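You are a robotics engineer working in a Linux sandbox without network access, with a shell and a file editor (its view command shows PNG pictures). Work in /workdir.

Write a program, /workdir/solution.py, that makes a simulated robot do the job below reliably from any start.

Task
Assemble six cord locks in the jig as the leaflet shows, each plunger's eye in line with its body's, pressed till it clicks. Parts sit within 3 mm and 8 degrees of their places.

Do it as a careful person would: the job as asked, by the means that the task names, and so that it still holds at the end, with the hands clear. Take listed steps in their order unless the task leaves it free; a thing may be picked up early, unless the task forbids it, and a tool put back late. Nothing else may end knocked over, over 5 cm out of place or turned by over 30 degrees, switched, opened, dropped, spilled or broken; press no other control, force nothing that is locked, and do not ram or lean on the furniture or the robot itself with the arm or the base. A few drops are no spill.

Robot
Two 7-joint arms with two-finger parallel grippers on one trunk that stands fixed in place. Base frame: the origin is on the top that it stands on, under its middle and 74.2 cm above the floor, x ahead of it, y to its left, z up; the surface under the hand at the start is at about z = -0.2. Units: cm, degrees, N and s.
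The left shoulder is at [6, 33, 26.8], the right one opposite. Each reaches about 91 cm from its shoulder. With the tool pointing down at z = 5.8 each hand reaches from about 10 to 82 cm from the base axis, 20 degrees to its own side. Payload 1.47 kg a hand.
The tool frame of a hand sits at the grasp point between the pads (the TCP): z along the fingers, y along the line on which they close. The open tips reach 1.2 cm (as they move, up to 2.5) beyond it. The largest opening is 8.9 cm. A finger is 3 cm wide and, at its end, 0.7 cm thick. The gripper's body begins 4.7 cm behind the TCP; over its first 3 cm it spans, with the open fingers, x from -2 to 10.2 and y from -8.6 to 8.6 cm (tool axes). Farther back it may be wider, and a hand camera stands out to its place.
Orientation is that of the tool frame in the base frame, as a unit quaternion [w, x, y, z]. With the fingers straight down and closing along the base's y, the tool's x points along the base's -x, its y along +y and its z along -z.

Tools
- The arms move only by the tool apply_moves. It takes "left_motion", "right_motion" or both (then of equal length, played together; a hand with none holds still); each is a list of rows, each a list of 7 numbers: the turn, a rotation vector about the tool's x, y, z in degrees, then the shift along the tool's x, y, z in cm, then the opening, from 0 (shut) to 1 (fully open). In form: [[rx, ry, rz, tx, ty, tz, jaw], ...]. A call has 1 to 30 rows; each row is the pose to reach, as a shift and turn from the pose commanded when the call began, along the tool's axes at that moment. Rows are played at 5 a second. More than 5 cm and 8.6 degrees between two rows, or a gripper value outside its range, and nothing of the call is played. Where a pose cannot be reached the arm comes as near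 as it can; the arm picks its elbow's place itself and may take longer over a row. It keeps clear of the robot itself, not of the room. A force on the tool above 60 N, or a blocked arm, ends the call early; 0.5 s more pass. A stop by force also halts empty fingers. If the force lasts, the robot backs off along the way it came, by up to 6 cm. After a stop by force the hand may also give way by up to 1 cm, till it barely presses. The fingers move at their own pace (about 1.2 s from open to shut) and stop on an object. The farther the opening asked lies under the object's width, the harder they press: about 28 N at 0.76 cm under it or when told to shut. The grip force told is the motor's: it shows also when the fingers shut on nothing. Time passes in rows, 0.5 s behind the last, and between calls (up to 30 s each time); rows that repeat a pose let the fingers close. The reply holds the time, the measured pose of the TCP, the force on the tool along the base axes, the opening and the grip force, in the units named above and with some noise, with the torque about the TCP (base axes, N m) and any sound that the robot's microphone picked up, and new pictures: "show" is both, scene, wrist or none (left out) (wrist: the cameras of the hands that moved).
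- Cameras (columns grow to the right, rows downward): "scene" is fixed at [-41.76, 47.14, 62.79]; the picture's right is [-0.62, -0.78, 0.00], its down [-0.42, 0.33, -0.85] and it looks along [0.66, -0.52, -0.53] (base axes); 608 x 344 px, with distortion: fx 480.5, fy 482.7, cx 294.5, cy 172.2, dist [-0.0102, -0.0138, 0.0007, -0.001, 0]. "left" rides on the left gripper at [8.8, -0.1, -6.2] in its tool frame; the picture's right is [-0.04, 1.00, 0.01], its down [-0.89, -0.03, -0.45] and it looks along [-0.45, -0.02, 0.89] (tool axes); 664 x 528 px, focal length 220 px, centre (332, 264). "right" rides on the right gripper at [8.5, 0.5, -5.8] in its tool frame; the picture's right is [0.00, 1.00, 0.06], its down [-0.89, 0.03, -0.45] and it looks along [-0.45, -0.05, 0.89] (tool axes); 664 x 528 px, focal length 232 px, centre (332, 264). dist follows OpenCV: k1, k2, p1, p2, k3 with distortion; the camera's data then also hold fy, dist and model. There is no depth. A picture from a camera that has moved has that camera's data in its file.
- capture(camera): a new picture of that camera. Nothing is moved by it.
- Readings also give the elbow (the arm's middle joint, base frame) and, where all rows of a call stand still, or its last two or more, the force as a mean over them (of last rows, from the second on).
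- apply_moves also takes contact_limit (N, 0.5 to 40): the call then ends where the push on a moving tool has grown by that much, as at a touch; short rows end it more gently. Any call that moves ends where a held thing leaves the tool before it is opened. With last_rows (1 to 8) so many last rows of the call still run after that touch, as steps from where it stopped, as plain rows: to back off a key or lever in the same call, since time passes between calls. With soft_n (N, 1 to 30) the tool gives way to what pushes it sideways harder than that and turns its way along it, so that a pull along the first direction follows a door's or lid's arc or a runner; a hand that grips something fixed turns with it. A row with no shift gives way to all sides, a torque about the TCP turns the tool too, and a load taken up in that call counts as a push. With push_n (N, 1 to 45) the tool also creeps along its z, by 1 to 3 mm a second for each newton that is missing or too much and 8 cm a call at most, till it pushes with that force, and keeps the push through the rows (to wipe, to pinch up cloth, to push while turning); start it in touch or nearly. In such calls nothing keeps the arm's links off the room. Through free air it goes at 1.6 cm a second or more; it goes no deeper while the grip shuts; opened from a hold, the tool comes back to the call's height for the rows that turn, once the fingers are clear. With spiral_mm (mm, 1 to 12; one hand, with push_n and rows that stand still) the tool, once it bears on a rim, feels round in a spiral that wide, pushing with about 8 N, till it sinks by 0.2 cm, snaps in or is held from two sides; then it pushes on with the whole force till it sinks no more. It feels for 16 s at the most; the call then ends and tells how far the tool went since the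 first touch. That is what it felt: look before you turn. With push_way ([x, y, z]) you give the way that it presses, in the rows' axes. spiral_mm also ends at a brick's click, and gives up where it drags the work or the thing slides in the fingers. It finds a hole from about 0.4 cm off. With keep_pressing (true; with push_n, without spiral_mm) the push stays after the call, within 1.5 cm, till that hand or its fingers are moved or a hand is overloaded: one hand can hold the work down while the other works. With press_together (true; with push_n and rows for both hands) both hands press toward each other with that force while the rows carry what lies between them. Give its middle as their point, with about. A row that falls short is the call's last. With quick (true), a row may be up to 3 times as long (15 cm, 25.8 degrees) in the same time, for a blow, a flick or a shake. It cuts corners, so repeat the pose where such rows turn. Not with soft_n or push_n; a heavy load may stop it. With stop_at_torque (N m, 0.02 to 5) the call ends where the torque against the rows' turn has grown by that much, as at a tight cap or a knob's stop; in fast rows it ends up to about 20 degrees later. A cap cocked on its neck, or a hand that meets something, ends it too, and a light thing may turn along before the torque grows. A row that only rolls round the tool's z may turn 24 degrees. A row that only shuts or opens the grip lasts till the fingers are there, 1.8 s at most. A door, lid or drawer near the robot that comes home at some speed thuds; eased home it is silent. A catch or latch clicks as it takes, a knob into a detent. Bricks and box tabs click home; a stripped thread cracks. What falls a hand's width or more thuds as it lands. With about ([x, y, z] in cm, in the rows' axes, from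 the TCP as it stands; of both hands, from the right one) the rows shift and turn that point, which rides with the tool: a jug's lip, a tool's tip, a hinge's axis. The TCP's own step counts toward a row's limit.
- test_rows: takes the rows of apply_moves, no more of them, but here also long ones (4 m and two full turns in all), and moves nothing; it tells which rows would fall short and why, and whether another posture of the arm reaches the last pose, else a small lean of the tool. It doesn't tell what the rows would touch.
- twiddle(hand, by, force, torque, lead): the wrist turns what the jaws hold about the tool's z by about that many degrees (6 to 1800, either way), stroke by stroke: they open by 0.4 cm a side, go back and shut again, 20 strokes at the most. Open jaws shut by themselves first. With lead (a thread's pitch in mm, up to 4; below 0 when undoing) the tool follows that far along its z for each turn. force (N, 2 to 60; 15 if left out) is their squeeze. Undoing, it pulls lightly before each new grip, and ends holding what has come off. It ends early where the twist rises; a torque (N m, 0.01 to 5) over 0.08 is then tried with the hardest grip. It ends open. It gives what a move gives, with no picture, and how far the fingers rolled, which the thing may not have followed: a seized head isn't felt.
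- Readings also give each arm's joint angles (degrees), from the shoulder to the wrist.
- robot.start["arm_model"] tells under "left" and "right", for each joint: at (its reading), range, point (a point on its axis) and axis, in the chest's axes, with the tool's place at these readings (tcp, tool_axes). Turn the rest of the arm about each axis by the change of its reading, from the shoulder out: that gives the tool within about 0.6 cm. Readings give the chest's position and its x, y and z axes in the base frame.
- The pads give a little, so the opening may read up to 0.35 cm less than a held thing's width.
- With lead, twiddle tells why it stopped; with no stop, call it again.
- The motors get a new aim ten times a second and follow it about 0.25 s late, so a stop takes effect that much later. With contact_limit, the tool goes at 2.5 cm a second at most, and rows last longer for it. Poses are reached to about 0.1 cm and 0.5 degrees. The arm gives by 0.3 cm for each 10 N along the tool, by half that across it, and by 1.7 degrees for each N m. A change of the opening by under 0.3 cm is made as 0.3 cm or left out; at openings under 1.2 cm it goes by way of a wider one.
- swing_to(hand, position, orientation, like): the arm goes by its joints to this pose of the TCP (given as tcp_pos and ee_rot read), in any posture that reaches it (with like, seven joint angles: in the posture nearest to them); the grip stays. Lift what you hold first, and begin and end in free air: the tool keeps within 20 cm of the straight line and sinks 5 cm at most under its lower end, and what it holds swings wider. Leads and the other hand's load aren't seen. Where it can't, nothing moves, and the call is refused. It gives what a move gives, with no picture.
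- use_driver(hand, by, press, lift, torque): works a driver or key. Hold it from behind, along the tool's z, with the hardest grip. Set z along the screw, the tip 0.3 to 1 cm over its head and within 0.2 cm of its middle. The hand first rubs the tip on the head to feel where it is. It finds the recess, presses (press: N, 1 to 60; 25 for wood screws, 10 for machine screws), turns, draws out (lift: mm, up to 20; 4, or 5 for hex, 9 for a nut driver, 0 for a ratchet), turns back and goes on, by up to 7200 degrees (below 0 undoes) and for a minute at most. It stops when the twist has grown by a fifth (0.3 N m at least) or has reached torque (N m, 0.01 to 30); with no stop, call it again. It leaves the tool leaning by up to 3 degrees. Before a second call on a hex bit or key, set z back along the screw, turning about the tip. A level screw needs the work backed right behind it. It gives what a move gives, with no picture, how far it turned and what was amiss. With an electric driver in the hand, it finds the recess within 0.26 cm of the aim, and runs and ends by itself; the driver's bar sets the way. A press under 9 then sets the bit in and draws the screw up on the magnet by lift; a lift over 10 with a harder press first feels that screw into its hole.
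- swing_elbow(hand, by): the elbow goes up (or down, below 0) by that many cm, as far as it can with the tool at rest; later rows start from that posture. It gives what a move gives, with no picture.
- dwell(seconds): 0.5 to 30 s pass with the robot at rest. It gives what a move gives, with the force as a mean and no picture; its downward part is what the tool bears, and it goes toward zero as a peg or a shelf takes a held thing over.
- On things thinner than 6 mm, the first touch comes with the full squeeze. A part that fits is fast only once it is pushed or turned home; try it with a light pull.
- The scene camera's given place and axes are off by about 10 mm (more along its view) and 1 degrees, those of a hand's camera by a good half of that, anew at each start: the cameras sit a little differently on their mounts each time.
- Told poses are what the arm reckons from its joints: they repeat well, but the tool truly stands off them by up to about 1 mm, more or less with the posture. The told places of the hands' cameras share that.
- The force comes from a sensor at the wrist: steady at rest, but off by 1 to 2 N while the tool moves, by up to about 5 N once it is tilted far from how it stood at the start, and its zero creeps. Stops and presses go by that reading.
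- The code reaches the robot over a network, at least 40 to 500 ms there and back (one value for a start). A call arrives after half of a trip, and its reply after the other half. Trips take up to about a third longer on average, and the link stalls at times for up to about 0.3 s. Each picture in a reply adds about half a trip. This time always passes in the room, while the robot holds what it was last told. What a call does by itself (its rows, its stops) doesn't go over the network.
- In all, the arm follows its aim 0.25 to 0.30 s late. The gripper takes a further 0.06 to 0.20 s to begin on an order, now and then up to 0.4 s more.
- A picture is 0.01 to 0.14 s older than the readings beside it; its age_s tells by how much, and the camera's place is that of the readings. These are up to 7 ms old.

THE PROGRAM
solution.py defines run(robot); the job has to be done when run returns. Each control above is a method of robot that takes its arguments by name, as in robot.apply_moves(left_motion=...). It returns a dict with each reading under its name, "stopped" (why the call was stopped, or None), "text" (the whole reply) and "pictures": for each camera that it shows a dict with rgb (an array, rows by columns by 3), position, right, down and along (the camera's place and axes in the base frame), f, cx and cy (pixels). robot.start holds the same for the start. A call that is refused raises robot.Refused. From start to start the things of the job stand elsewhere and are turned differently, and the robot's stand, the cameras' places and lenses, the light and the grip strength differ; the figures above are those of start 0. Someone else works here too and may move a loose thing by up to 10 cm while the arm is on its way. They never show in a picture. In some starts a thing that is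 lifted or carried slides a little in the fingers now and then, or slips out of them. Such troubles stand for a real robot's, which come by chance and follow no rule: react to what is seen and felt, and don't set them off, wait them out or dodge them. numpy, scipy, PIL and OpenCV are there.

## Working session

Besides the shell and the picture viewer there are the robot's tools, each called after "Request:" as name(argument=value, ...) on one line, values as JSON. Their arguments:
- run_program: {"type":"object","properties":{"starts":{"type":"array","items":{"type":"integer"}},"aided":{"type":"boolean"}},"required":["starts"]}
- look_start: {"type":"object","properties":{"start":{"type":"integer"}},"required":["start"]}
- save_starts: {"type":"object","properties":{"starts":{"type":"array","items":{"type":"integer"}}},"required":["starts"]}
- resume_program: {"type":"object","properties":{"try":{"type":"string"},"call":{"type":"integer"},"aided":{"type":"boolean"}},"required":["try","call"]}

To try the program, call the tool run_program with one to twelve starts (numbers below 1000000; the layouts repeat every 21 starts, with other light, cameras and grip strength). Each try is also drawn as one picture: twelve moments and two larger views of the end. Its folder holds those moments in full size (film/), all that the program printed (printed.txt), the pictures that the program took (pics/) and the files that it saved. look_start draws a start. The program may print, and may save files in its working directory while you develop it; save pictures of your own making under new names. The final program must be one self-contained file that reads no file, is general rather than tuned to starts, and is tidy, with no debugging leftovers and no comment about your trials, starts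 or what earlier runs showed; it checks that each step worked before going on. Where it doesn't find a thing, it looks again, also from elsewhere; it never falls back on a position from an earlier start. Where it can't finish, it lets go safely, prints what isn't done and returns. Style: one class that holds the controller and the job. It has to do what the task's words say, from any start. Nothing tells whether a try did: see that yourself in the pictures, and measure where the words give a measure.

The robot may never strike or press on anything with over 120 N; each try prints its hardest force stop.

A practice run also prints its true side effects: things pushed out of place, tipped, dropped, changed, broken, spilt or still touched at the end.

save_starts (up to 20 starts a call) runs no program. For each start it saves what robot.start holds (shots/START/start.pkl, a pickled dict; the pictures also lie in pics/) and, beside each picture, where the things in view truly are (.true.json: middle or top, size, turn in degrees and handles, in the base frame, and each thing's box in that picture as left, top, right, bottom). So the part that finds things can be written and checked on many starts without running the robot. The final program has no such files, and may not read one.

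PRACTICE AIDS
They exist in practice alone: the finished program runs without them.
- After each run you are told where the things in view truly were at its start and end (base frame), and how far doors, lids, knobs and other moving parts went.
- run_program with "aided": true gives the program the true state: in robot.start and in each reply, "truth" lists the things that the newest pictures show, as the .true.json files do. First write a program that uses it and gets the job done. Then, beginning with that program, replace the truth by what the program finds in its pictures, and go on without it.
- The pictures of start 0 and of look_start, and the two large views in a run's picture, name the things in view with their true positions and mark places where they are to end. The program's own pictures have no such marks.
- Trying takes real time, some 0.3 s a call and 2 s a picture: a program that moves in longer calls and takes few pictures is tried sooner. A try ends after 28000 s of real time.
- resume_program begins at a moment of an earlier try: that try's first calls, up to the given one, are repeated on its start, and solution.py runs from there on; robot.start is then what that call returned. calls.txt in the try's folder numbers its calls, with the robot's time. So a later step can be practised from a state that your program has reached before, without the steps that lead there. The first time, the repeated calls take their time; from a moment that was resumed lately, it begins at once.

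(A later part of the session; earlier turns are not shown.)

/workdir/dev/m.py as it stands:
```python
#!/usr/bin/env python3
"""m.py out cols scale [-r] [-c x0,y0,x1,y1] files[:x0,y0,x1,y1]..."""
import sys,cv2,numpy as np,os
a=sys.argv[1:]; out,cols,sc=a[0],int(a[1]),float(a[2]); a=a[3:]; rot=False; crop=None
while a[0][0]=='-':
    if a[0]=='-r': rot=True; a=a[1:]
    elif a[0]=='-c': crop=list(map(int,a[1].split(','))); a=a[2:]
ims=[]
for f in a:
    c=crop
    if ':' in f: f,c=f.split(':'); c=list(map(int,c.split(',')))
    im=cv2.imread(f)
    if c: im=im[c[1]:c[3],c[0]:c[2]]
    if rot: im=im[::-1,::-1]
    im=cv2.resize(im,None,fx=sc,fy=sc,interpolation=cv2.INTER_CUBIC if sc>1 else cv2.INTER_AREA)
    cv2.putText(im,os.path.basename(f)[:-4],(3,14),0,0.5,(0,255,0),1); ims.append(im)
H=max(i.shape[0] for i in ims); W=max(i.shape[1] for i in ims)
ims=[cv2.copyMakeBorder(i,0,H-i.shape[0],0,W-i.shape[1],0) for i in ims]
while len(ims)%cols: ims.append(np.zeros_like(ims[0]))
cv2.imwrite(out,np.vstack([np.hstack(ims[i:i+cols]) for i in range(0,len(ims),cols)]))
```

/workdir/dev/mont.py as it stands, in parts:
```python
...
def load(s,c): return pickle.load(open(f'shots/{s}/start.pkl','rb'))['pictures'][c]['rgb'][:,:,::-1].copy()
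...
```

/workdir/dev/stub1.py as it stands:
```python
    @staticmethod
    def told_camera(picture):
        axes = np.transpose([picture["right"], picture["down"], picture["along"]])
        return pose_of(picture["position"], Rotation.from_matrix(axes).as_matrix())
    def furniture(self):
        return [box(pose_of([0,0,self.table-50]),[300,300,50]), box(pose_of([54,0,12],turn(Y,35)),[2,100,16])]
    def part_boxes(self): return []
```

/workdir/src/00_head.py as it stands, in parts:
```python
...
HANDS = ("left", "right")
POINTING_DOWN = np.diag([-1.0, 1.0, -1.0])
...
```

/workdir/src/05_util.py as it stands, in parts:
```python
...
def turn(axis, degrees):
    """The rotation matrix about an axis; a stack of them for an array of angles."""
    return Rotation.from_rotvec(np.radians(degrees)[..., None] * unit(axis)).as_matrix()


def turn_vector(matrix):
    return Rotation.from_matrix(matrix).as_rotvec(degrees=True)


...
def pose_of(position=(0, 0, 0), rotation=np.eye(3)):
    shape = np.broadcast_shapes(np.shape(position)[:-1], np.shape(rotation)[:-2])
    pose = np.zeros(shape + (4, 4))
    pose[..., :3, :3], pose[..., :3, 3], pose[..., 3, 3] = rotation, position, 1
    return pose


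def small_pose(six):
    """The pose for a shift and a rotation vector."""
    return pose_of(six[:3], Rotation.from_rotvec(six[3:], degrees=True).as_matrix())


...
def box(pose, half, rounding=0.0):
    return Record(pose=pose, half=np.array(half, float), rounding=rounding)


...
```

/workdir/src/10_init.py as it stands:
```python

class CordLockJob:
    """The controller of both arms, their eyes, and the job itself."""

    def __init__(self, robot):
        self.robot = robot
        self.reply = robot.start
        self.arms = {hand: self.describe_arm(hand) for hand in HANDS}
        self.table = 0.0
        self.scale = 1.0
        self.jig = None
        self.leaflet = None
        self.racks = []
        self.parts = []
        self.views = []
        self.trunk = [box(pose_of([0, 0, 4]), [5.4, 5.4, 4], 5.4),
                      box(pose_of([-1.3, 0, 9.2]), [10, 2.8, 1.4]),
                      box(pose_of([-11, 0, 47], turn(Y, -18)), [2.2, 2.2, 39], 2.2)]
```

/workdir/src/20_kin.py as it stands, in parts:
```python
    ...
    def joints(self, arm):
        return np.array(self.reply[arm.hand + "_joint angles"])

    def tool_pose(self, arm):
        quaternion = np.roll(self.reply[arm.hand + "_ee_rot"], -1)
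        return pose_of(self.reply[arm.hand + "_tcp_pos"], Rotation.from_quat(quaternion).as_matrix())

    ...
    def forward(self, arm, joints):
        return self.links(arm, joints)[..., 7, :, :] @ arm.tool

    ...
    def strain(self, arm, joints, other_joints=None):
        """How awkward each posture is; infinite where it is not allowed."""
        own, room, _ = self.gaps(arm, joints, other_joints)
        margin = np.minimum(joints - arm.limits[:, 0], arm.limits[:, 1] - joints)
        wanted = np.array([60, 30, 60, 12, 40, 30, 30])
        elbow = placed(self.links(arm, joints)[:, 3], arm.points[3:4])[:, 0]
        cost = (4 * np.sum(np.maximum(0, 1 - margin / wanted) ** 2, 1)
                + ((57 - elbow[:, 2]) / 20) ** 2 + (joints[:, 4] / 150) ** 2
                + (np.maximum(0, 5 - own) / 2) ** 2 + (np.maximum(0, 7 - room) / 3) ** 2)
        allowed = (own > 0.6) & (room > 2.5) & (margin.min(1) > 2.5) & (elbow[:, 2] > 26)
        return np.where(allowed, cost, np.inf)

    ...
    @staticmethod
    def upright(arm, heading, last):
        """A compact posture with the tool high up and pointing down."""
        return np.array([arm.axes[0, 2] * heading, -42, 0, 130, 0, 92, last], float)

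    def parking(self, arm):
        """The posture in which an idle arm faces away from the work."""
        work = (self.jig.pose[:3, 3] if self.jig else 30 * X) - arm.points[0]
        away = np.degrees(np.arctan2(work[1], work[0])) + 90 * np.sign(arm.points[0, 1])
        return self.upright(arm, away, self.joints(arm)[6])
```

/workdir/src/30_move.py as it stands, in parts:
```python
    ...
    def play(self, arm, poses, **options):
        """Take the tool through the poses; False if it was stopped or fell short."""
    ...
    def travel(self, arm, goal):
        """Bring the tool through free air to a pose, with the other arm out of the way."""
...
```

View /workdir/pics/a.png

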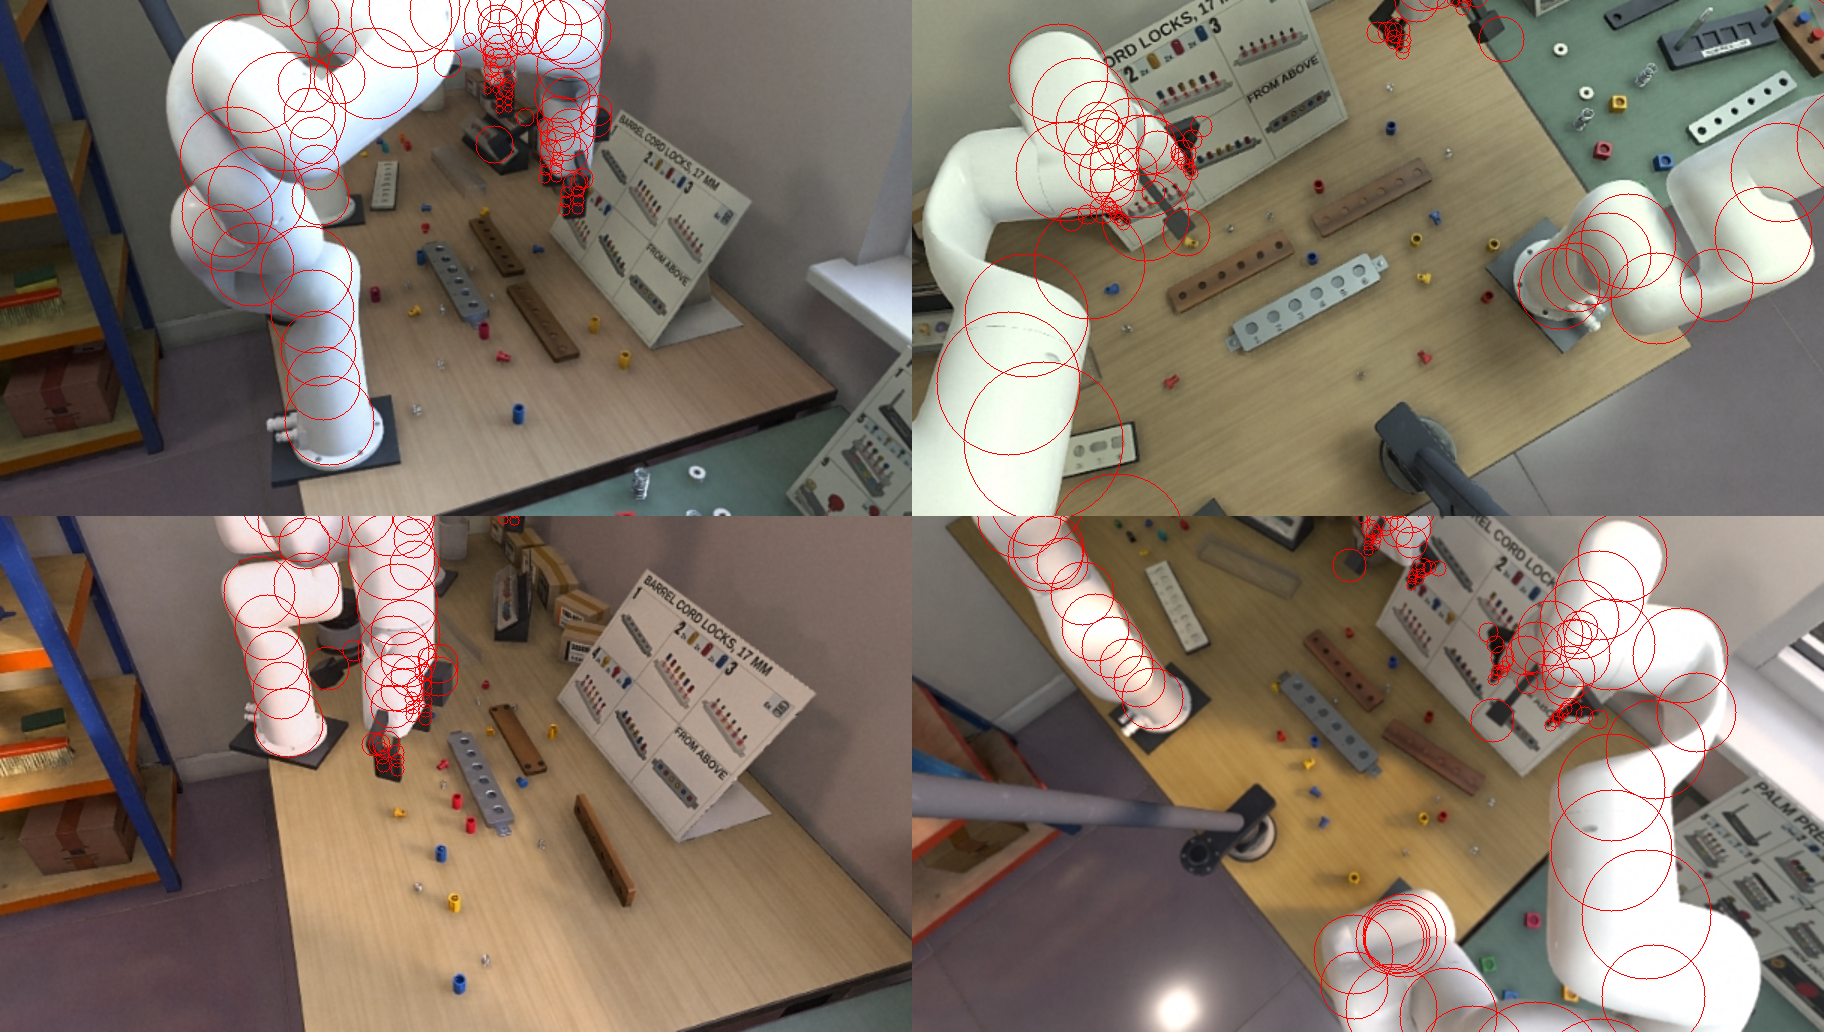

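```bash
cd /workdir && python3 - <<'E'
import re
p='src/20_kin.py'; s=open(p).read()
s=s.replace("+ ((57 - elbow[:, 2]) / 20) ** 2 + (joints[:, 4] / 150) ** 2","+ ((57 - elbow[:, 2]) / 20) ** 2 + np.sum((joints[:, [2, 4]] / 150) ** 2, 1)")
open(p,'w').write(s)
E
cat src/00_head.py src/05_util.py src/10_init.py src/20_kin.py src/30_move.py dev/stub1.py > solution.py; cat >> solution.py <<'E'

def run(robot):
    import pickle
    J=CordLockJob(robot); out=[]
    for h,ps in (('left',([40,12,24],[28,12,21],[30,-4,21])),('right',([40,-22,24],[28,-14,21],[32,-34,21]))):
        a=J.arms[h]
        for p in ps:
            ok=J.travel(a,pose_of(p,turn(Z,-20 if p[1]<-30 else 0)@POINTING_DOWN)); o=robot.capture(camera=h)
            out.append(dict(hand=h,pic=o['pictures'][h],tool=J.tool_pose(a),q=J.joints(a),truth=o['truth']))
            if not ok: print(h,p,ok,J.joints(a),J.reply['time_s'])
    pickle.dump((robot.start,out),open('views.pkl','wb'))
E
```

```text
(no output)
```

Request:
run_program(starts=[15,9], aided=true)

```text
start 15: the program ran to its end; ended at 21 s after 14 calls; force stops 0; side effects: none; picture: runs/006_start15/film.png
truly, at the start (base frame, cm): cord lock body middle [49.8, -69.7, 0.2], turned -123.0 degrees; small spring middle [54.5, -43.5, -0.4], turned -166.0 degrees; cord lock body middle [39.6, -39.7, 0.2], turned -86.0 degrees; cord lock body middle [45.4, -58.5, 0.2], turned -5.0 degrees; cord lock body middle [50.6, -17.0, 0.2], turned -135.0 degrees; small spring middle [51.8, -65.1, -0.4], turned -12.0 degrees; cord lock body middle [40.8, -50.8, 0.2], turned 173.0 degrees; small spring middle [39.6, -57.1, -0.4], turned -163.0 degrees; cord lock body middle [43.2, -43.9, 0.2], turned 109.0 degrees; small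 spring middle [36.0, -36.1, -0.4], turned 25.0 degrees; loose plunger middle [27.5, -18.8, -0.3], turned -98.0 degrees; loose plunger middle [34.3, -31.6, -0.3], turned 152.0 degrees; loose plunger middle [39.5, -19.7, -0.3], turned 21.0 degrees; loose plunger middle [31.7, -44.6, -0.3], turned -74.0 degrees; loose plunger middle [48.2, -31.1, -0.3], turned 49.0 degrees; loose plunger middle [34.7, -5.8, -0.3], turned 11.0 degrees
truly, at the end (base frame, cm): cord lock body middle [49.8, -69.7, 0.2], turned -123.0 degrees; small spring middle [54.5, -43.5, -0.4], turned -166.0 degrees; cord lock body middle [39.6, -39.7, 0.2], turned -86.0 degrees; small spring middle [42.1, -11.4, -0.4], turned -80.0 degrees; cord lock body middle [45.4, -58.5, 0.2], turned -5.0 degrees; small spring middle [34.8, -11.8, -0.4], turned -73.0 degrees; cord lock body middle [50.6, -17.0, 0.2], turned -135.0 degrees; small spring middle [51.8, -65.1, -0.4], turned -12.0 degrees; cord lock body middle [40.8, -50.8, 0.2], turned 173.0 degrees; small spring middle [39.6, -57.1, -0.4], turned -163.0 degrees; cord lock body middle [43.2, -43.9, 0.2], turned 109.0 degrees; small spring middle [36.0, -36.1, -0.4], turned 25.0 degrees; loose plunger middle [27.5, -18.8, -0.3], turned -98.0 degrees; loose plunger middle [34.3, -31.6, -0.3], turned 152.0 degrees; loose plunger middle [39.5, -19.7, -0.3], turned 21.0 degrees; loose plunger middle [31.7, -44.6, -0.3], turned -74.0 degrees

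start 9: the program ran to its end; ended at 25 s after 14 calls; force stops 0; side effects: none; picture: runs/006_start9/film.png
truly, at the start (base frame, cm): cord lock body middle [17.4, 12.9, 1.0], turned -86.0 degrees; small spring middle [20.0, -1.0, 0.3], turned 3.0 degrees; cord lock body middle [30.5, -5.5, 1.0], turned 14.0 degrees; small spring middle [35.6, 16.4, 0.3], turned -133.0 degrees; cord lock body middle [19.8, -6.1, 1.0], turned 48.0 degrees; small spring middle [31.2, -20.0, 0.3], turned -20.0 degrees; cord lock body middle [20.1, -29.5, 1.0], turned 32.0 degrees; small spring middle [27.8, -9.7, 0.3], turned -148.0 degrees; cord lock body middle [37.8, -23.8, 1.0], turned -80.0 degrees; small spring middle [31.4, -9.8, 0.3], turned 29.0 degrees; cord lock body middle [27.5, 5.5, 1.0], turned 156.0 degrees; small spring middle [41.5, 3.4, 0.3], turned -135.0 degrees; loose plunger middle [10.2, 4.0, 0.3], turned 170.0 degrees; loose plunger middle [27.3, -8.5, 0.3], turned -67.0 degrees; loose plunger middle [24.3, -11.7, 0.3], turned -115.0 degrees; loose plunger middle [41.0, 29.0, 0.3], turned 133.0 degrees
truly, at the end (base frame, cm): cord lock body middle [17.4, 12.9, 1.0], turned -86.0 degrees; small spring middle [20.0, -1.0, 0.3], turned 3.0 degrees; cord lock body middle [30.5, -5.5, 1.0], turned 14.0 degrees; small spring middle [35.6, 16.4, 0.3], turned -133.0 degrees; cord lock body middle [19.8, -6.1, 1.0], turned 48.0 degrees; small spring middle [31.2, -20.0, 0.3], turned -20.0 degrees; cord lock body middle [20.1, -29.5, 1.0], turned 32.0 degrees; small spring middle [27.8, -9.7, 0.3], turned -148.0 degrees; cord lock body middle [37.8, -23.8, 1.0], turned -80.0 degrees; small spring middle [31.4, -9.8, 0.3], turned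 29.0 degrees; cord lock body middle [27.5, 5.5, 1.0], turned 156.0 degrees; small spring middle [41.5, 3.4, 0.3], turned -135.0 degrees; loose plunger middle [19.0, 30.1, 0.3], turned 134.0 degrees; loose plunger middle [27.3, -8.5, 0.3], turned -67.0 degrees; loose plunger middle [24.3, -11.7, 0.3], turned -115.0 degrees; loose plunger middle [41.0, 29.0, 0.3], turned 133.0 degrees
```

```bash
cd /workdir; cat runs/006_start15/calls.txt | tr '\n' ';'; dev/m.py pics/a.png 4 0.7 -r $(ls runs/006_start15/pics/0*.png | grep -v 000_) $(ls runs/006_start9/pics/0*.png | grep -v 000_)
```

```text
1 1.5 s swing_to;2 3.3 s apply_moves;3 3.5 s capture;4 4.8 s apply_moves;5 5.0 s capture;6 7.4 s apply_moves;7 7.5 s capture;8 10.8 s swing_to;9 17.2 s swing_to;10 17.4 s capture;11 19.0 s apply_moves;12 19.2 s capture;13 21.1 s apply_moves;14 21.3 s capture;
```

View /workdir/pics/a.png

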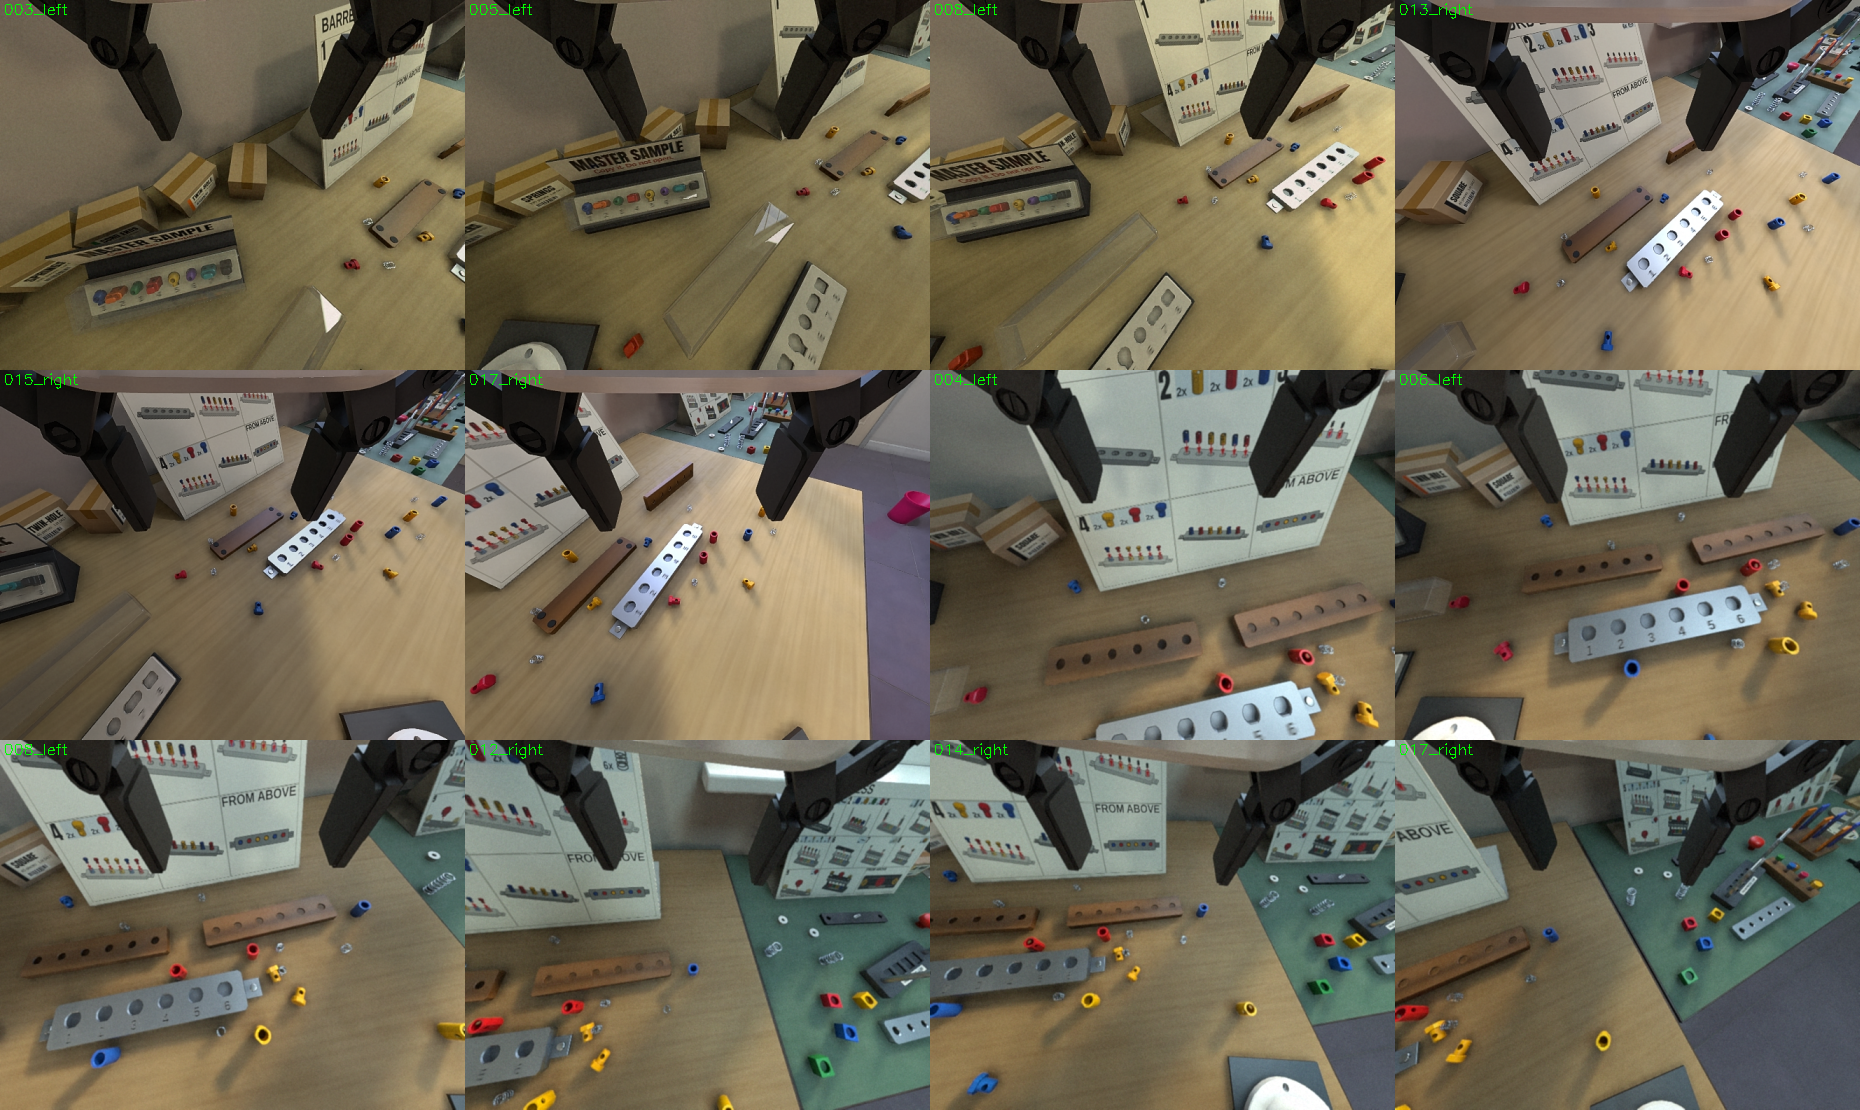

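```bash
cd /workdir && python3 - <<'E'
p='src/20_kin.py'; s=open(p).read()
s=s.replace('''        """A compact posture with the tool high up and pointing down."""
        return np.array([arm.axes[0, 2] * heading, -42, 0, 130, 0, 92, last], float)
''','''        """A compact posture with the tool high up and pointing down."""
        return np.array([arm.axes[0, 2] * heading, -40, 0, bend, 0, 220 - bend, last], float)
''').replace("def upright(arm, heading, last):","def upright(arm, heading, last, bend=130):")
s=s.replace('''        away = np.degrees(np.arctan2(work[1], work[0])) + 90 * np.sign(arm.points[0, 1])
        return self.upright(arm, away, self.joints(arm)[6])''','''        away = np.degrees(np.arctan2(work[1], work[0])) + 80
        return self.upright(arm, away, self.joints(arm)[6], 95)''')
open(p,'w').write(s)
E
cat src/00_head.py src/05_util.py src/10_init.py src/20_kin.py src/30_move.py dev/stub1.py > solution.py; cat >> solution.py <<'E'

def run(robot):
    import pickle
    J=CordLockJob(robot); out=[]
    c=np.array([24.5,9,1.])
    J.furniture=lambda: [box(pose_of([0,0,-46]),[300,300,50]), box(pose_of([54,0,12],turn(Y,35)),[2,100,16])]
    def shot(a,pose,tag):
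        ok=J.travel(a,pose)
        if not ok: print('fail',a.hand,tag,pose[:3,3],J.joints(a),J.reply['stopped']); return
        J.play(a,[a.aim]); o=robot.capture(camera=a.hand)
        out.append(dict(hand=a.hand,pic=o['pictures'][a.hand],tool=J.tool_pose(a),q=J.joints(a),truth=o['truth'],tag=tag))
    for h,sg in (('left',1),('right',-1)):
        a=J.arms[h]
        for y in (0,45,90,135,180,225): shot(a,pose_of(c+[0,0,8],turn(Z,sg*y)@POINTING_DOWN),'spin')
        for y,t in ((180,25),(90,25),(90,-20),(0,25),(0,-20)):
            R=turn(Z,sg*y)@turn(Y,t)@POINTING_DOWN; shot(a,pose_of(c-R@[2,0,9],R),'tilt')
        for t in (25,-25):
            R=turn(X,t)@POINTING_DOWN; shot(a,pose_of(c-R@[2,0,10],R),'roll')
        for d in ([8,-6,6],[8,6,6],[8,0,18]): shot(a,pose_of(c+d,POINTING_DOWN),'shift')
        for p,y,t in (([42,3,20],0,-10),([42,-6,18],0,-10),([42,12,18],0,-10),([36,3,14],0,-30),([38,3,24],60,-30),([38,3,24],120,-30),([34,3,18],180,-55)):
            shot(a,pose_of(p,turn(Y,t)@turn(Z,sg*y)@POINTING_DOWN),'leaf')
    pickle.dump((robot.start,out),open('views.pkl','wb'))
E
```

```text
(no output)
```

Request:
run_program(starts=[0,9], aided=true)

```text
start 0: the program ran to its end; ended at 179 s after 144 calls; force stops 0; side effects: none; picture: runs/007_start0/film.png
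truly, at the start (base frame, cm): cord lock body middle [34.3, -27.5, 1.1], turned -164.0 degrees; small spring middle [26.9, 27.7, 0.4], turned 83.0 degrees; cord lock body middle [16.0, 11.2, 1.1], turned 127.0 degrees; small spring middle [19.7, -2.4, 0.4], turned 29.0 degrees; small spring middle [19.9, 8.2, 0.4], turned 125.0 degrees; cord lock body middle [2.6, 9.6, 1.1], turned 50.0 degrees; small spring middle [18.3, 12.7, 0.4], turned 54.0 degrees; cord lock body middle [44.3, -16.5, 1.1], turned 9.0 degrees; small spring middle [41.4, 13.8, 0.4], turned -4.0 degrees; cord lock body middle [26.2, -21.4, 1.1], turned 176.0 degrees; small spring middle [17.0, 4.5, 0.4], turned -68.0 degrees; loose plunger middle [28.2, -2.0, 0.4], turned 179.0 degrees; loose plunger middle [18.0, 30.5, 0.4], turned 150.0 degrees; loose plunger middle [11.3, 5.7, 0.4], turned 107.0 degrees; loose plunger middle [33.0, 8.1, 0.4], turned 128.0 degrees; loose plunger middle [25.1, 36.8, 0.4], turned 139.0 degrees
truly, at the end (base frame, cm): cord lock body middle [34.3, -27.5, 1.1], turned -164.0 degrees; small spring middle [26.9, 27.7, 0.4], turned 83.0 degrees; cord lock body middle [16.0, 11.2, 1.1], turned 127.0 degrees; small spring middle [19.7, -2.4, 0.4], turned 29.0 degrees; small spring middle [19.9, 8.2, 0.4], turned 125.0 degrees; cord lock body middle [2.6, 9.6, 1.1], turned 50.0 degrees; small spring middle [18.3, 12.7, 0.4], turned 54.0 degrees; cord lock body middle [44.3, -16.5, 1.1], turned 9.0 degrees; small spring middle [41.4, 13.8, 0.4], turned -4.0 degrees; cord lock body middle [26.2, -21.4, 1.1], turned 176.0 degrees; small spring middle [17.0, 4.5, 0.4], turned -68.0 degrees; loose plunger middle [28.2, -2.0, 0.4], turned 179.0 degrees; loose plunger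 middle [11.3, 5.7, 0.4], turned 107.0 degrees; loose plunger middle [33.0, 8.1, 0.4], turned 128.0 degrees; loose plunger middle [25.1, 36.8, 0.4], turned 139.0 degrees; loose plunger middle [18.6, -12.6, 0.4], turned 97.0 degrees

start 9: the program ran to its end; ended at 183 s after 145 calls; force stops 0; side effects: none; picture: runs/007_start9/film.png
truly, at the start (base frame, cm): cord lock body middle [17.4, 12.9, 1.0], turned -86.0 degrees; small spring middle [20.0, -1.0, 0.3], turned 3.0 degrees; cord lock body middle [30.5, -5.5, 1.0], turned 14.0 degrees; small spring middle [35.6, 16.4, 0.3], turned -133.0 degrees; cord lock body middle [19.8, -6.1, 1.0], turned 48.0 degrees; small spring middle [31.2, -20.0, 0.3], turned -20.0 degrees; cord lock body middle [20.1, -29.5, 1.0], turned 32.0 degrees; small spring middle [27.8, -9.7, 0.3], turned -148.0 degrees; cord lock body middle [37.8, -23.8, 1.0], turned -80.0 degrees; small spring middle [31.4, -9.8, 0.3], turned 29.0 degrees; cord lock body middle [27.5, 5.5, 1.0], turned 156.0 degrees; small spring middle [41.5, 3.4, 0.3], turned -135.0 degrees; loose plunger middle [10.2, 4.0, 0.3], turned 170.0 degrees; loose plunger middle [27.3, -8.5, 0.3], turned -67.0 degrees; loose plunger middle [24.3, -11.7, 0.3], turned -115.0 degrees; loose plunger middle [41.0, 29.0, 0.3], turned 133.0 degrees
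truly, at the end (base frame, cm): cord lock body middle [17.4, 12.9, 1.0], turned -86.0 degrees; small spring middle [20.0, -1.0, 0.3], turned 3.0 degrees; cord lock body middle [30.5, -5.5, 1.0], turned 14.0 degrees; cord lock body middle [19.8, -6.1, 1.0], turned 48.0 degrees; small spring middle [31.2, -20.0, 0.3], turned -20.0 degrees; cord lock body middle [20.1, -29.5, 1.0], turned 32.0 degrees; small spring middle [27.8, -9.7, 0.3], turned -148.0 degrees; cord lock body middle [37.8, -23.8, 1.0], turned -80.0 degrees; small spring middle [31.4, -9.8, 0.3], turned 29.0 degrees; cord lock body middle [27.5, 5.5, 1.0], turned 156.0 degrees; small spring middle [41.5, 3.4, 0.3], turned -135.0 degrees; loose plunger middle [10.2, 4.0, 0.3], turned 170.0 degrees; loose plunger middle [19.0, 30.1, 0.3], turned 134.0 degrees; loose plunger middle [27.3, -8.5, 0.3], turned -67.0 degrees; loose plunger middle [24.3, -11.7, 0.3], turned -115.0 degrees; loose plunger middle [41.0, 29.0, 0.3], turned 133.0 degrees
```

```bash
cd /workdir; cat runs/007_start*/printed.txt; cat > dev/common.py <<'E'
import sys,pickle,time,glob,os
exec(open('/workdir/src/00_head.py').read()); exec(open('/workdir/src/05_util.py').read())
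np.set_printoptions(precision=3,suppress=True,linewidth=170)
def told(p): return pose_of(p['position'],Rotation.from_matrix(np.transpose([p['right'],p['down'],p['along']])).as_matrix())
def proj(C,f,P):
    d=(P-C[:3,3])@C[:3,:3]; return d[...,:2]/np.maximum(d[...,2:],1e-3)*f+[332,264]
def ortho(img,C,f,plane,half,res):
    a,b=np.meshgrid(np.arange(-half[0],half[0],res),np.arange(-half[1],half[1],res))
    uv=proj(C,f,plane[:3,3]+a[...,None]*plane[:3,0]+b[...,None]*plane[:3,1]).astype('f4')
    return cv2.remap(img,uv[...,0]-.5,uv[...,1]-.5,cv2.INTER_CUBIC),uv
def grid(ims,cols,name='a'):
    ims=[i if i.ndim==3 else np.dstack([i]*3) for i in ims]
    H=max(i.shape[0] for i in ims); W=max(i.shape[1] for i in ims)
    ims=[cv2.copyMakeBorder(np.clip(i,0,255).astype('u1'),0,H-i.shape[0]+2,0,W-i.shape[1]+2,0) for i in ims]
    while len(ims)%cols: ims.append(np.zeros_like(ims[0]))
    cv2.imwrite(f'/workdir/pics/{name}.png',np.vstack([np.hstack(ims[i:i+cols]) for i in range(0,len(ims),cols)])[:,:,::-1])
E
cat > dev/t5.py <<'E'
exec(open('dev/common.py').read())
ims=[]
for s,c in ((0,[24.9,10.5,1.5]),(9,[22.8,9,1.5])):
    st,V=pickle.load(open(f'runs/007_start{s}/views.pkl','rb'))
    for h in HANDS:
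        M=np.array([np.linalg.inv(v['tool'])@told(v['pic']) for v in V if v['hand']==h]); print(h,len(M),M[:,:3,3].mean(0),M[:,:3,3].std(0),turn_vector(M[0,:3,:3].T@M[:,:3,:3]).std(0))
    for i in (0,2,4,13,23,27,36,37):
        v=V[i]; ims.append(ortho(v['pic']['rgb'],told(v['pic']),v['pic']['f'],pose_of(c,turn(Z,-99)@turn(X,180)),(14,4),0.045)[0])
grid(ims,3)
E
python3 dev/t5.py
```

```text
left 23 [ 8.908 -0.041 -6.02 ] [0.017 0.019 0.015] [0.046 0.056 0.047]
right 23 [ 8.411  0.442 -5.941] [0.009 0.012 0.015] [0.047 0.042 0.044]
left 23 [ 8.777 -0.206 -6.014] [0.015 0.018 0.013] [0.049 0.035 0.046]
right 23 [ 8.818 -0.632 -6.156] [0.018 0.018 0.02 ] [0.034 0.051 0.038]
```

View /workdir/pics/a.png

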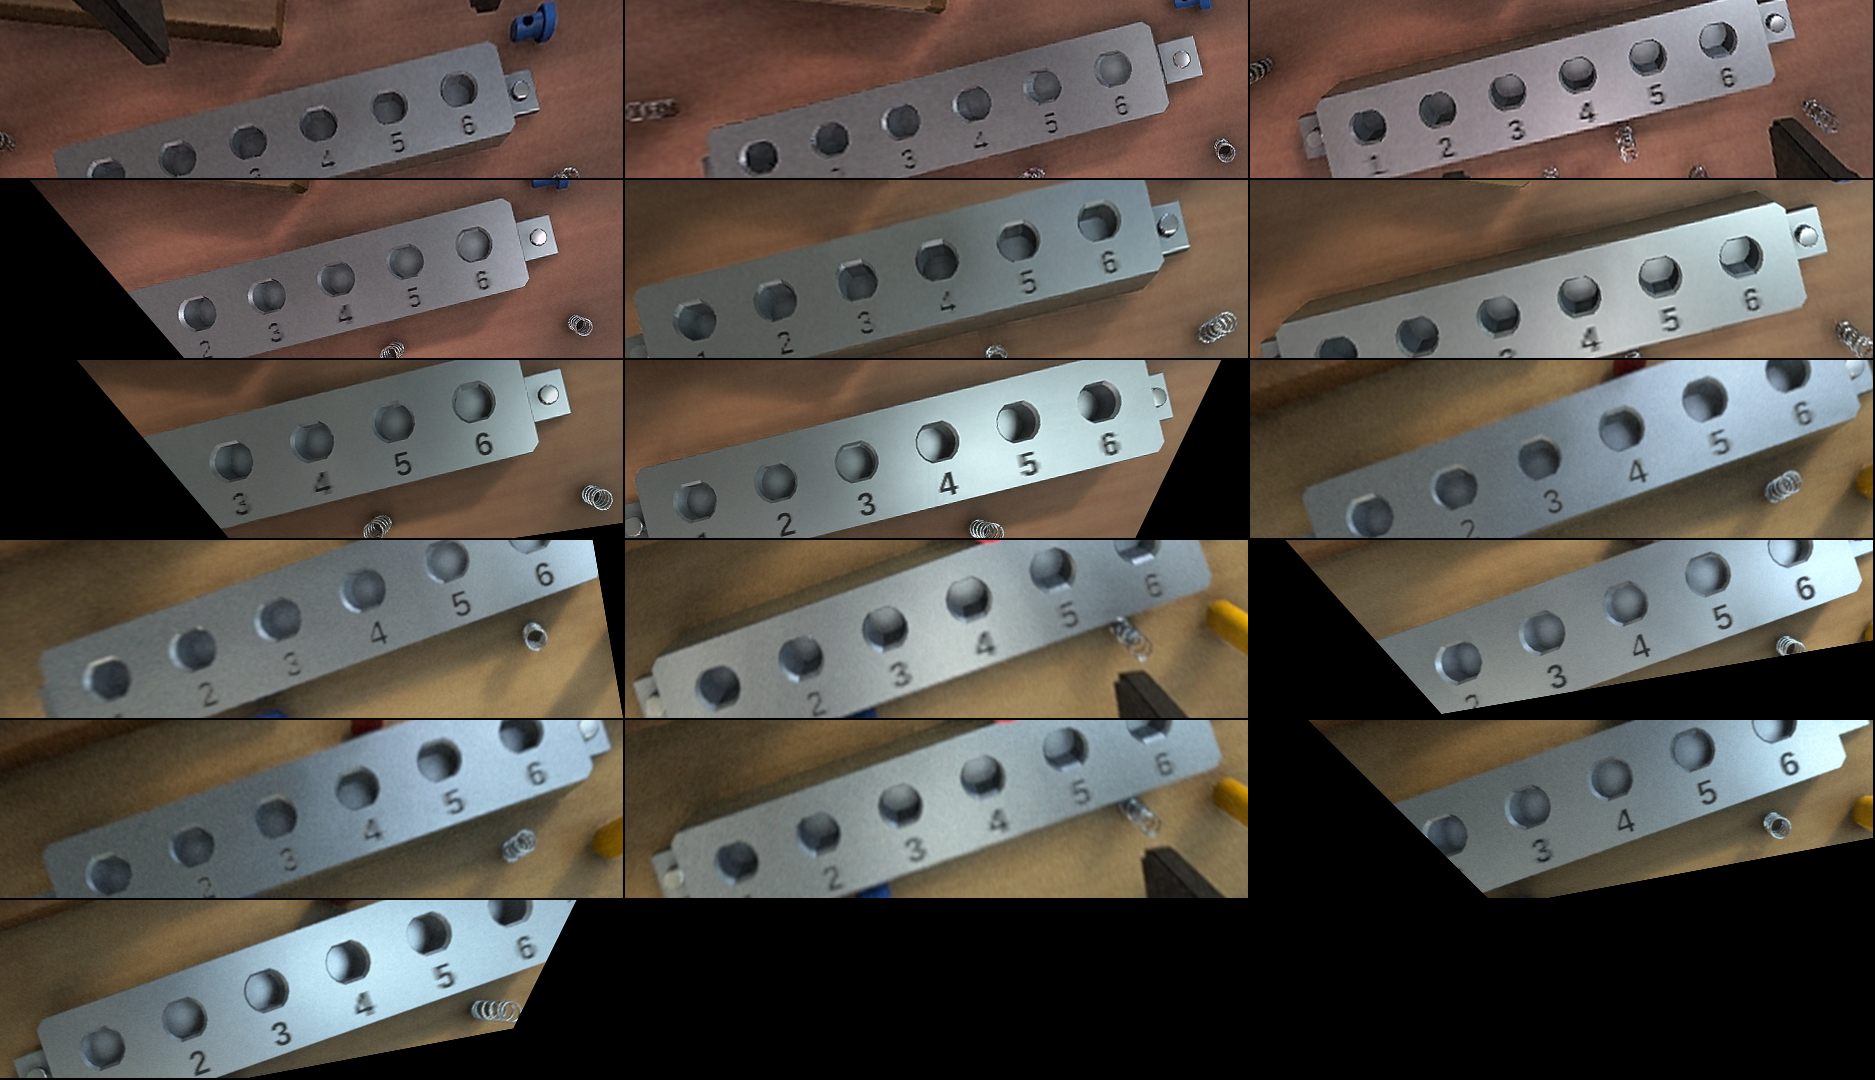

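```bash
cd /workdir && cat src/00_head.py src/05_util.py src/10_init.py src/20_kin.py src/30_move.py dev/stub1.py > dev/tmp_mod.py; cat > dev/t6.py <<'E'
exec(open('dev/common.py').read())
sys.path.insert(0,'dev'); from tmp_mod import CordLockJob
sift=cv2.SIFT_create(nfeatures=1500,contrastThreshold=0.015,enable_precise_upscale=True)
for s in (0,9):
  st,VV=pickle.load(open(f'runs/007_start{s}/views.pkl','rb')); J=CordLockJob(Record(start=st))
  for h in HANDS:
    V=[v for v in VV if v['hand']==h]; arm=J.arms[h]; f=V[0]['pic']['f']
    C=np.array([told(v['pic']) for v in V]); Q=np.array([v['q'] for v in V]); t=time.time()
    F=[]
    for v in V:
        k,d=sift.detectAndCompute(cv2.cvtColor(v['pic']['rgb'],cv2.COLOR_RGB2GRAY),None); F.append((np.array([x.pt for x in k]),d))
    M=[]
    for i,j in itertools.combinations(range(len(V)),2):
        for a,b in cv2.BFMatcher().knnMatch(F[i][1],F[j][1],k=2):
            if a.distance<0.75*b.distance:
                p,q=F[i][0][a.queryIdx],F[j][0][a.trainIdx]
                if np.linalg.norm(p-q)>4: M.append([i,j,*p,*q])
    M=np.array(M); T0=J.forward(arm,Q)
    def res(x,M,pts=False):
        x=np.r_[x,np.zeros(17-len(x))]
        Cc=J.forward(arm,Q+x[10:17])@np.linalg.inv(T0)@C@small_pose(x[:6])
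        i,j=M[:,0].astype(int),M[:,1].astype(int)
        def ray(k,uv):
            n=(uv-[331.5+x[7],263.5+x[8]])/(f+x[6]); n=n*(1+x[9]*np.sum(n**2,1,keepdims=True))
            return np.einsum('nij,nj->ni',Cc[k,:3,:3],np.c_[n,np.ones(len(n))])
        a,b=ray(i,M[:,2:4]),ray(j,M[:,4:6]); base=Cc[j,:3,3]-Cc[i,:3,3]
        n=np.cross(a,b); la=np.sum(np.cross(base,b)*n,1)/np.sum(n*n,1); lb=np.sum(np.cross(base,a)*n,1)/np.sum(n*n,1)
        if pts: return Cc[i,:3,3]+a*la[:,None],np.minimum(la,lb)
        ga=np.einsum('nji,nj->ni',Cc[i,:3,:3],np.cross(b,base))[:,:2]; gb=np.einsum('nji,nj->ni',Cc[j,:3,:3],np.cross(base,a))[:,:2]
        return f*np.sum(n*base,1)/np.sqrt(np.sum(ga**2+gb**2,1))
    P,l=res(np.zeros(6),M,True); M=M[(l>8)&(l<90)&(P[:,2]>-5)&(np.abs(res(np.zeros(6),M))<25)]
    print(s,h,len(M),time.time()-t)
    def solve(M,n,x0=None):
        x=np.zeros(n)
        if x0 is not None: x[:len(x0)]=x0
        for sc in ((4,1.5,0.5,0.3) if x0 is None else (0.3,)): x=least_squares(lambda x:np.r_[res(x,M),x[10:]*3],x,loss='cauchy',f_scale=sc,diff_step=None).x
        r=res(x,M); print('   ',len(M),(np.abs(r)<1).sum(),'med',np.median(np.abs(r[np.abs(r)<2])).round(3),x); return x
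    x=solve(M,6); solve(M,10,x); x17=solve(M,17,x)
    print('  tool err',np.round((J.forward(arm,Q+x17[10:17])-T0)[::3,:3,3]*10,1).tolist())
    for tags in (['spin','tilt'],['spin','tilt','roll','shift'],['leaf']):
        ok=[i for i,v in enumerate(V) if v['tag'] in tags]; print(tags,end=''); solve(M[np.isin(M[:,0],ok)&np.isin(M[:,1],ok)],6)
    np.save(f'dev/cal_{s}_{h}.npy',x)
E
python3 dev/t6.py
```

```text
0 left 3476 2.2855677604675293
    3476 2441 med 0.25 [-0.31   0.808 -1.605  0.337 -0.397  0.117]
    3476 2435 med 0.249 [-0.32   0.819 -1.628  0.298 -0.416  0.121  0.261 -0.188  0.282  0.   ]
    3476 2441 med 0.219 [-0.317  0.774 -1.592  0.298 -0.451  0.222  0.2   -0.175  0.153 -0.    -0.     0.048  0.023 -0.073  0.065 -0.03  -0.003]
  tool err [[0.3, -0.5, 0.3], [0.2, -0.6, 0.2], [-0.2, -0.6, 0.2], [0.3, -0.6, 0.1], [0.3, -0.4, 0.2], [0.2, -0.6, 0.3], [0.3, -0.5, 0.2], [0.0, -0.7, 0.3]]
['spin', 'tilt']    522 340 med 0.307 [-0.264  0.866 -1.715  0.584 -0.591  0.349]
['spin', 'tilt', 'roll', 'shift']    1261 802 med 0.345 [-0.314  0.807 -1.559  0.379 -0.417  0.124]
['leaf']    1415 1082 med 0.165 [-0.295  0.817 -1.607  0.342 -0.406  0.042]
0 right 4570 2.2423789501190186
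    4570 3306 med 0.222 [-0.248 -0.808 -0.086  0.293  0.054 -0.019]
    4570 3301 med 0.211 [-0.252 -0.796 -0.139  0.253  0.042 -0.02   0.639 -0.11   0.329 -0.   ]
    4570 3313 med 0.206 [-0.236 -0.828 -0.103  0.274  0.045  0.012  0.482 -0.015  0.101 -0.001 -0.    -0.028 -0.099 -0.015 -0.018 -0.026 -0.013]
  tool err [[0.9, -0.0, 0.4], [0.8, 0.0, 0.5], [0.7, 0.1, 0.4], [1.0, -0.3, 0.3], [1.0, -0.0, 0.5], [0.9, -0.3, 0.4], [0.9, -0.4, 0.5], [0.7, -0.4, 0.3]]
['spin', 'tilt']    595 402 med 0.348 [-0.187 -0.781 -0.212  0.355 -0.13   0.392]
['spin', 'tilt', 'roll', 'shift']    1531 1041 med 0.338 [-0.236 -0.803 -0.076  0.316  0.013 -0.013]
['leaf']    2016 1505 med 0.144 [-0.243 -0.826 -0.095  0.246  0.043 -0.023]
9 left 7990 6.445909261703491
    7990 5638 med 0.247 [ 0.67   0.272  0.024  0.713 -0.244 -0.353]
    7990 5644 med 0.245 [ 0.668  0.285 -0.01   0.669 -0.25  -0.351  0.393 -0.05   0.387 -0.001]
    7990 5651 med 0.202 [-0.437  0.283  0.009  0.985  3.176 -6.762  0.079 -0.126  0.293 -0.    -0.    -0.011 -0.008 -0.046  0.011 -0.038 -7.317]
  tool err [[0.4, -0.4, 0.4], [0.4, -0.5, 0.4], [0.0, -0.6, 0.4], [0.5, -0.3, 0.3], [0.3, -0.1, 0.3], [0.4, -0.3, 0.4], [0.4, -0.2, 0.5], [0.2, -0.4, 0.5]]
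['spin', 'tilt']    1196 772 med 0.286 [ 0.675  0.282 -0.165  0.654 -0.254 -0.289]
['spin', 'tilt', 'roll', 'shift']    3216 2145 med 0.287 [ 0.667  0.271  0.042  0.698 -0.267 -0.304]
['leaf']    3189 2425 med 0.193 [ 0.666  0.261  0.029  0.698 -0.226 -0.42 ]
9 right 7533 6.655788898468018
    7533 5258 med 0.225 [-0.063 -0.096 -0.298 -0.293 -0.134 -0.478]
    7533 5260 med 0.221 [-0.052 -0.102 -0.334 -0.302 -0.128 -0.478  0.408  0.151 -0.032 -0.   ]
    7533 5265 med 0.217 [-0.047 -0.109 -0.318 -0.307 -0.137 -0.482  0.319  0.169 -0.024 -0.    -0.    -0.019  0.022 -0.003  0.012 -0.013 -0.02 ]
  tool err [[-0.2, 0.2, 0.1], [-0.2, 0.2, 0.1], [-0.2, 0.2, 0.1], [-0.1, 0.2, 0.1], [-0.2, 0.2, 0.0], [-0.1, 0.2, 0.2], [-0.2, 0.2, 0.2], [-0.2, 0.2, 0.2]]
['spin', 'tilt']    1398 984 med 0.253 [-0.08  -0.097 -0.549 -0.332 -0.125 -0.517]
['spin', 'tilt', 'roll', 'shift']    3344 2371 med 0.254 [-0.056 -0.115 -0.279 -0.339 -0.127 -0.539]
['leaf']    2447 1763 med 0.157 [-0.072 -0.091 -0.319 -0.301 -0.12  -0.475]
```

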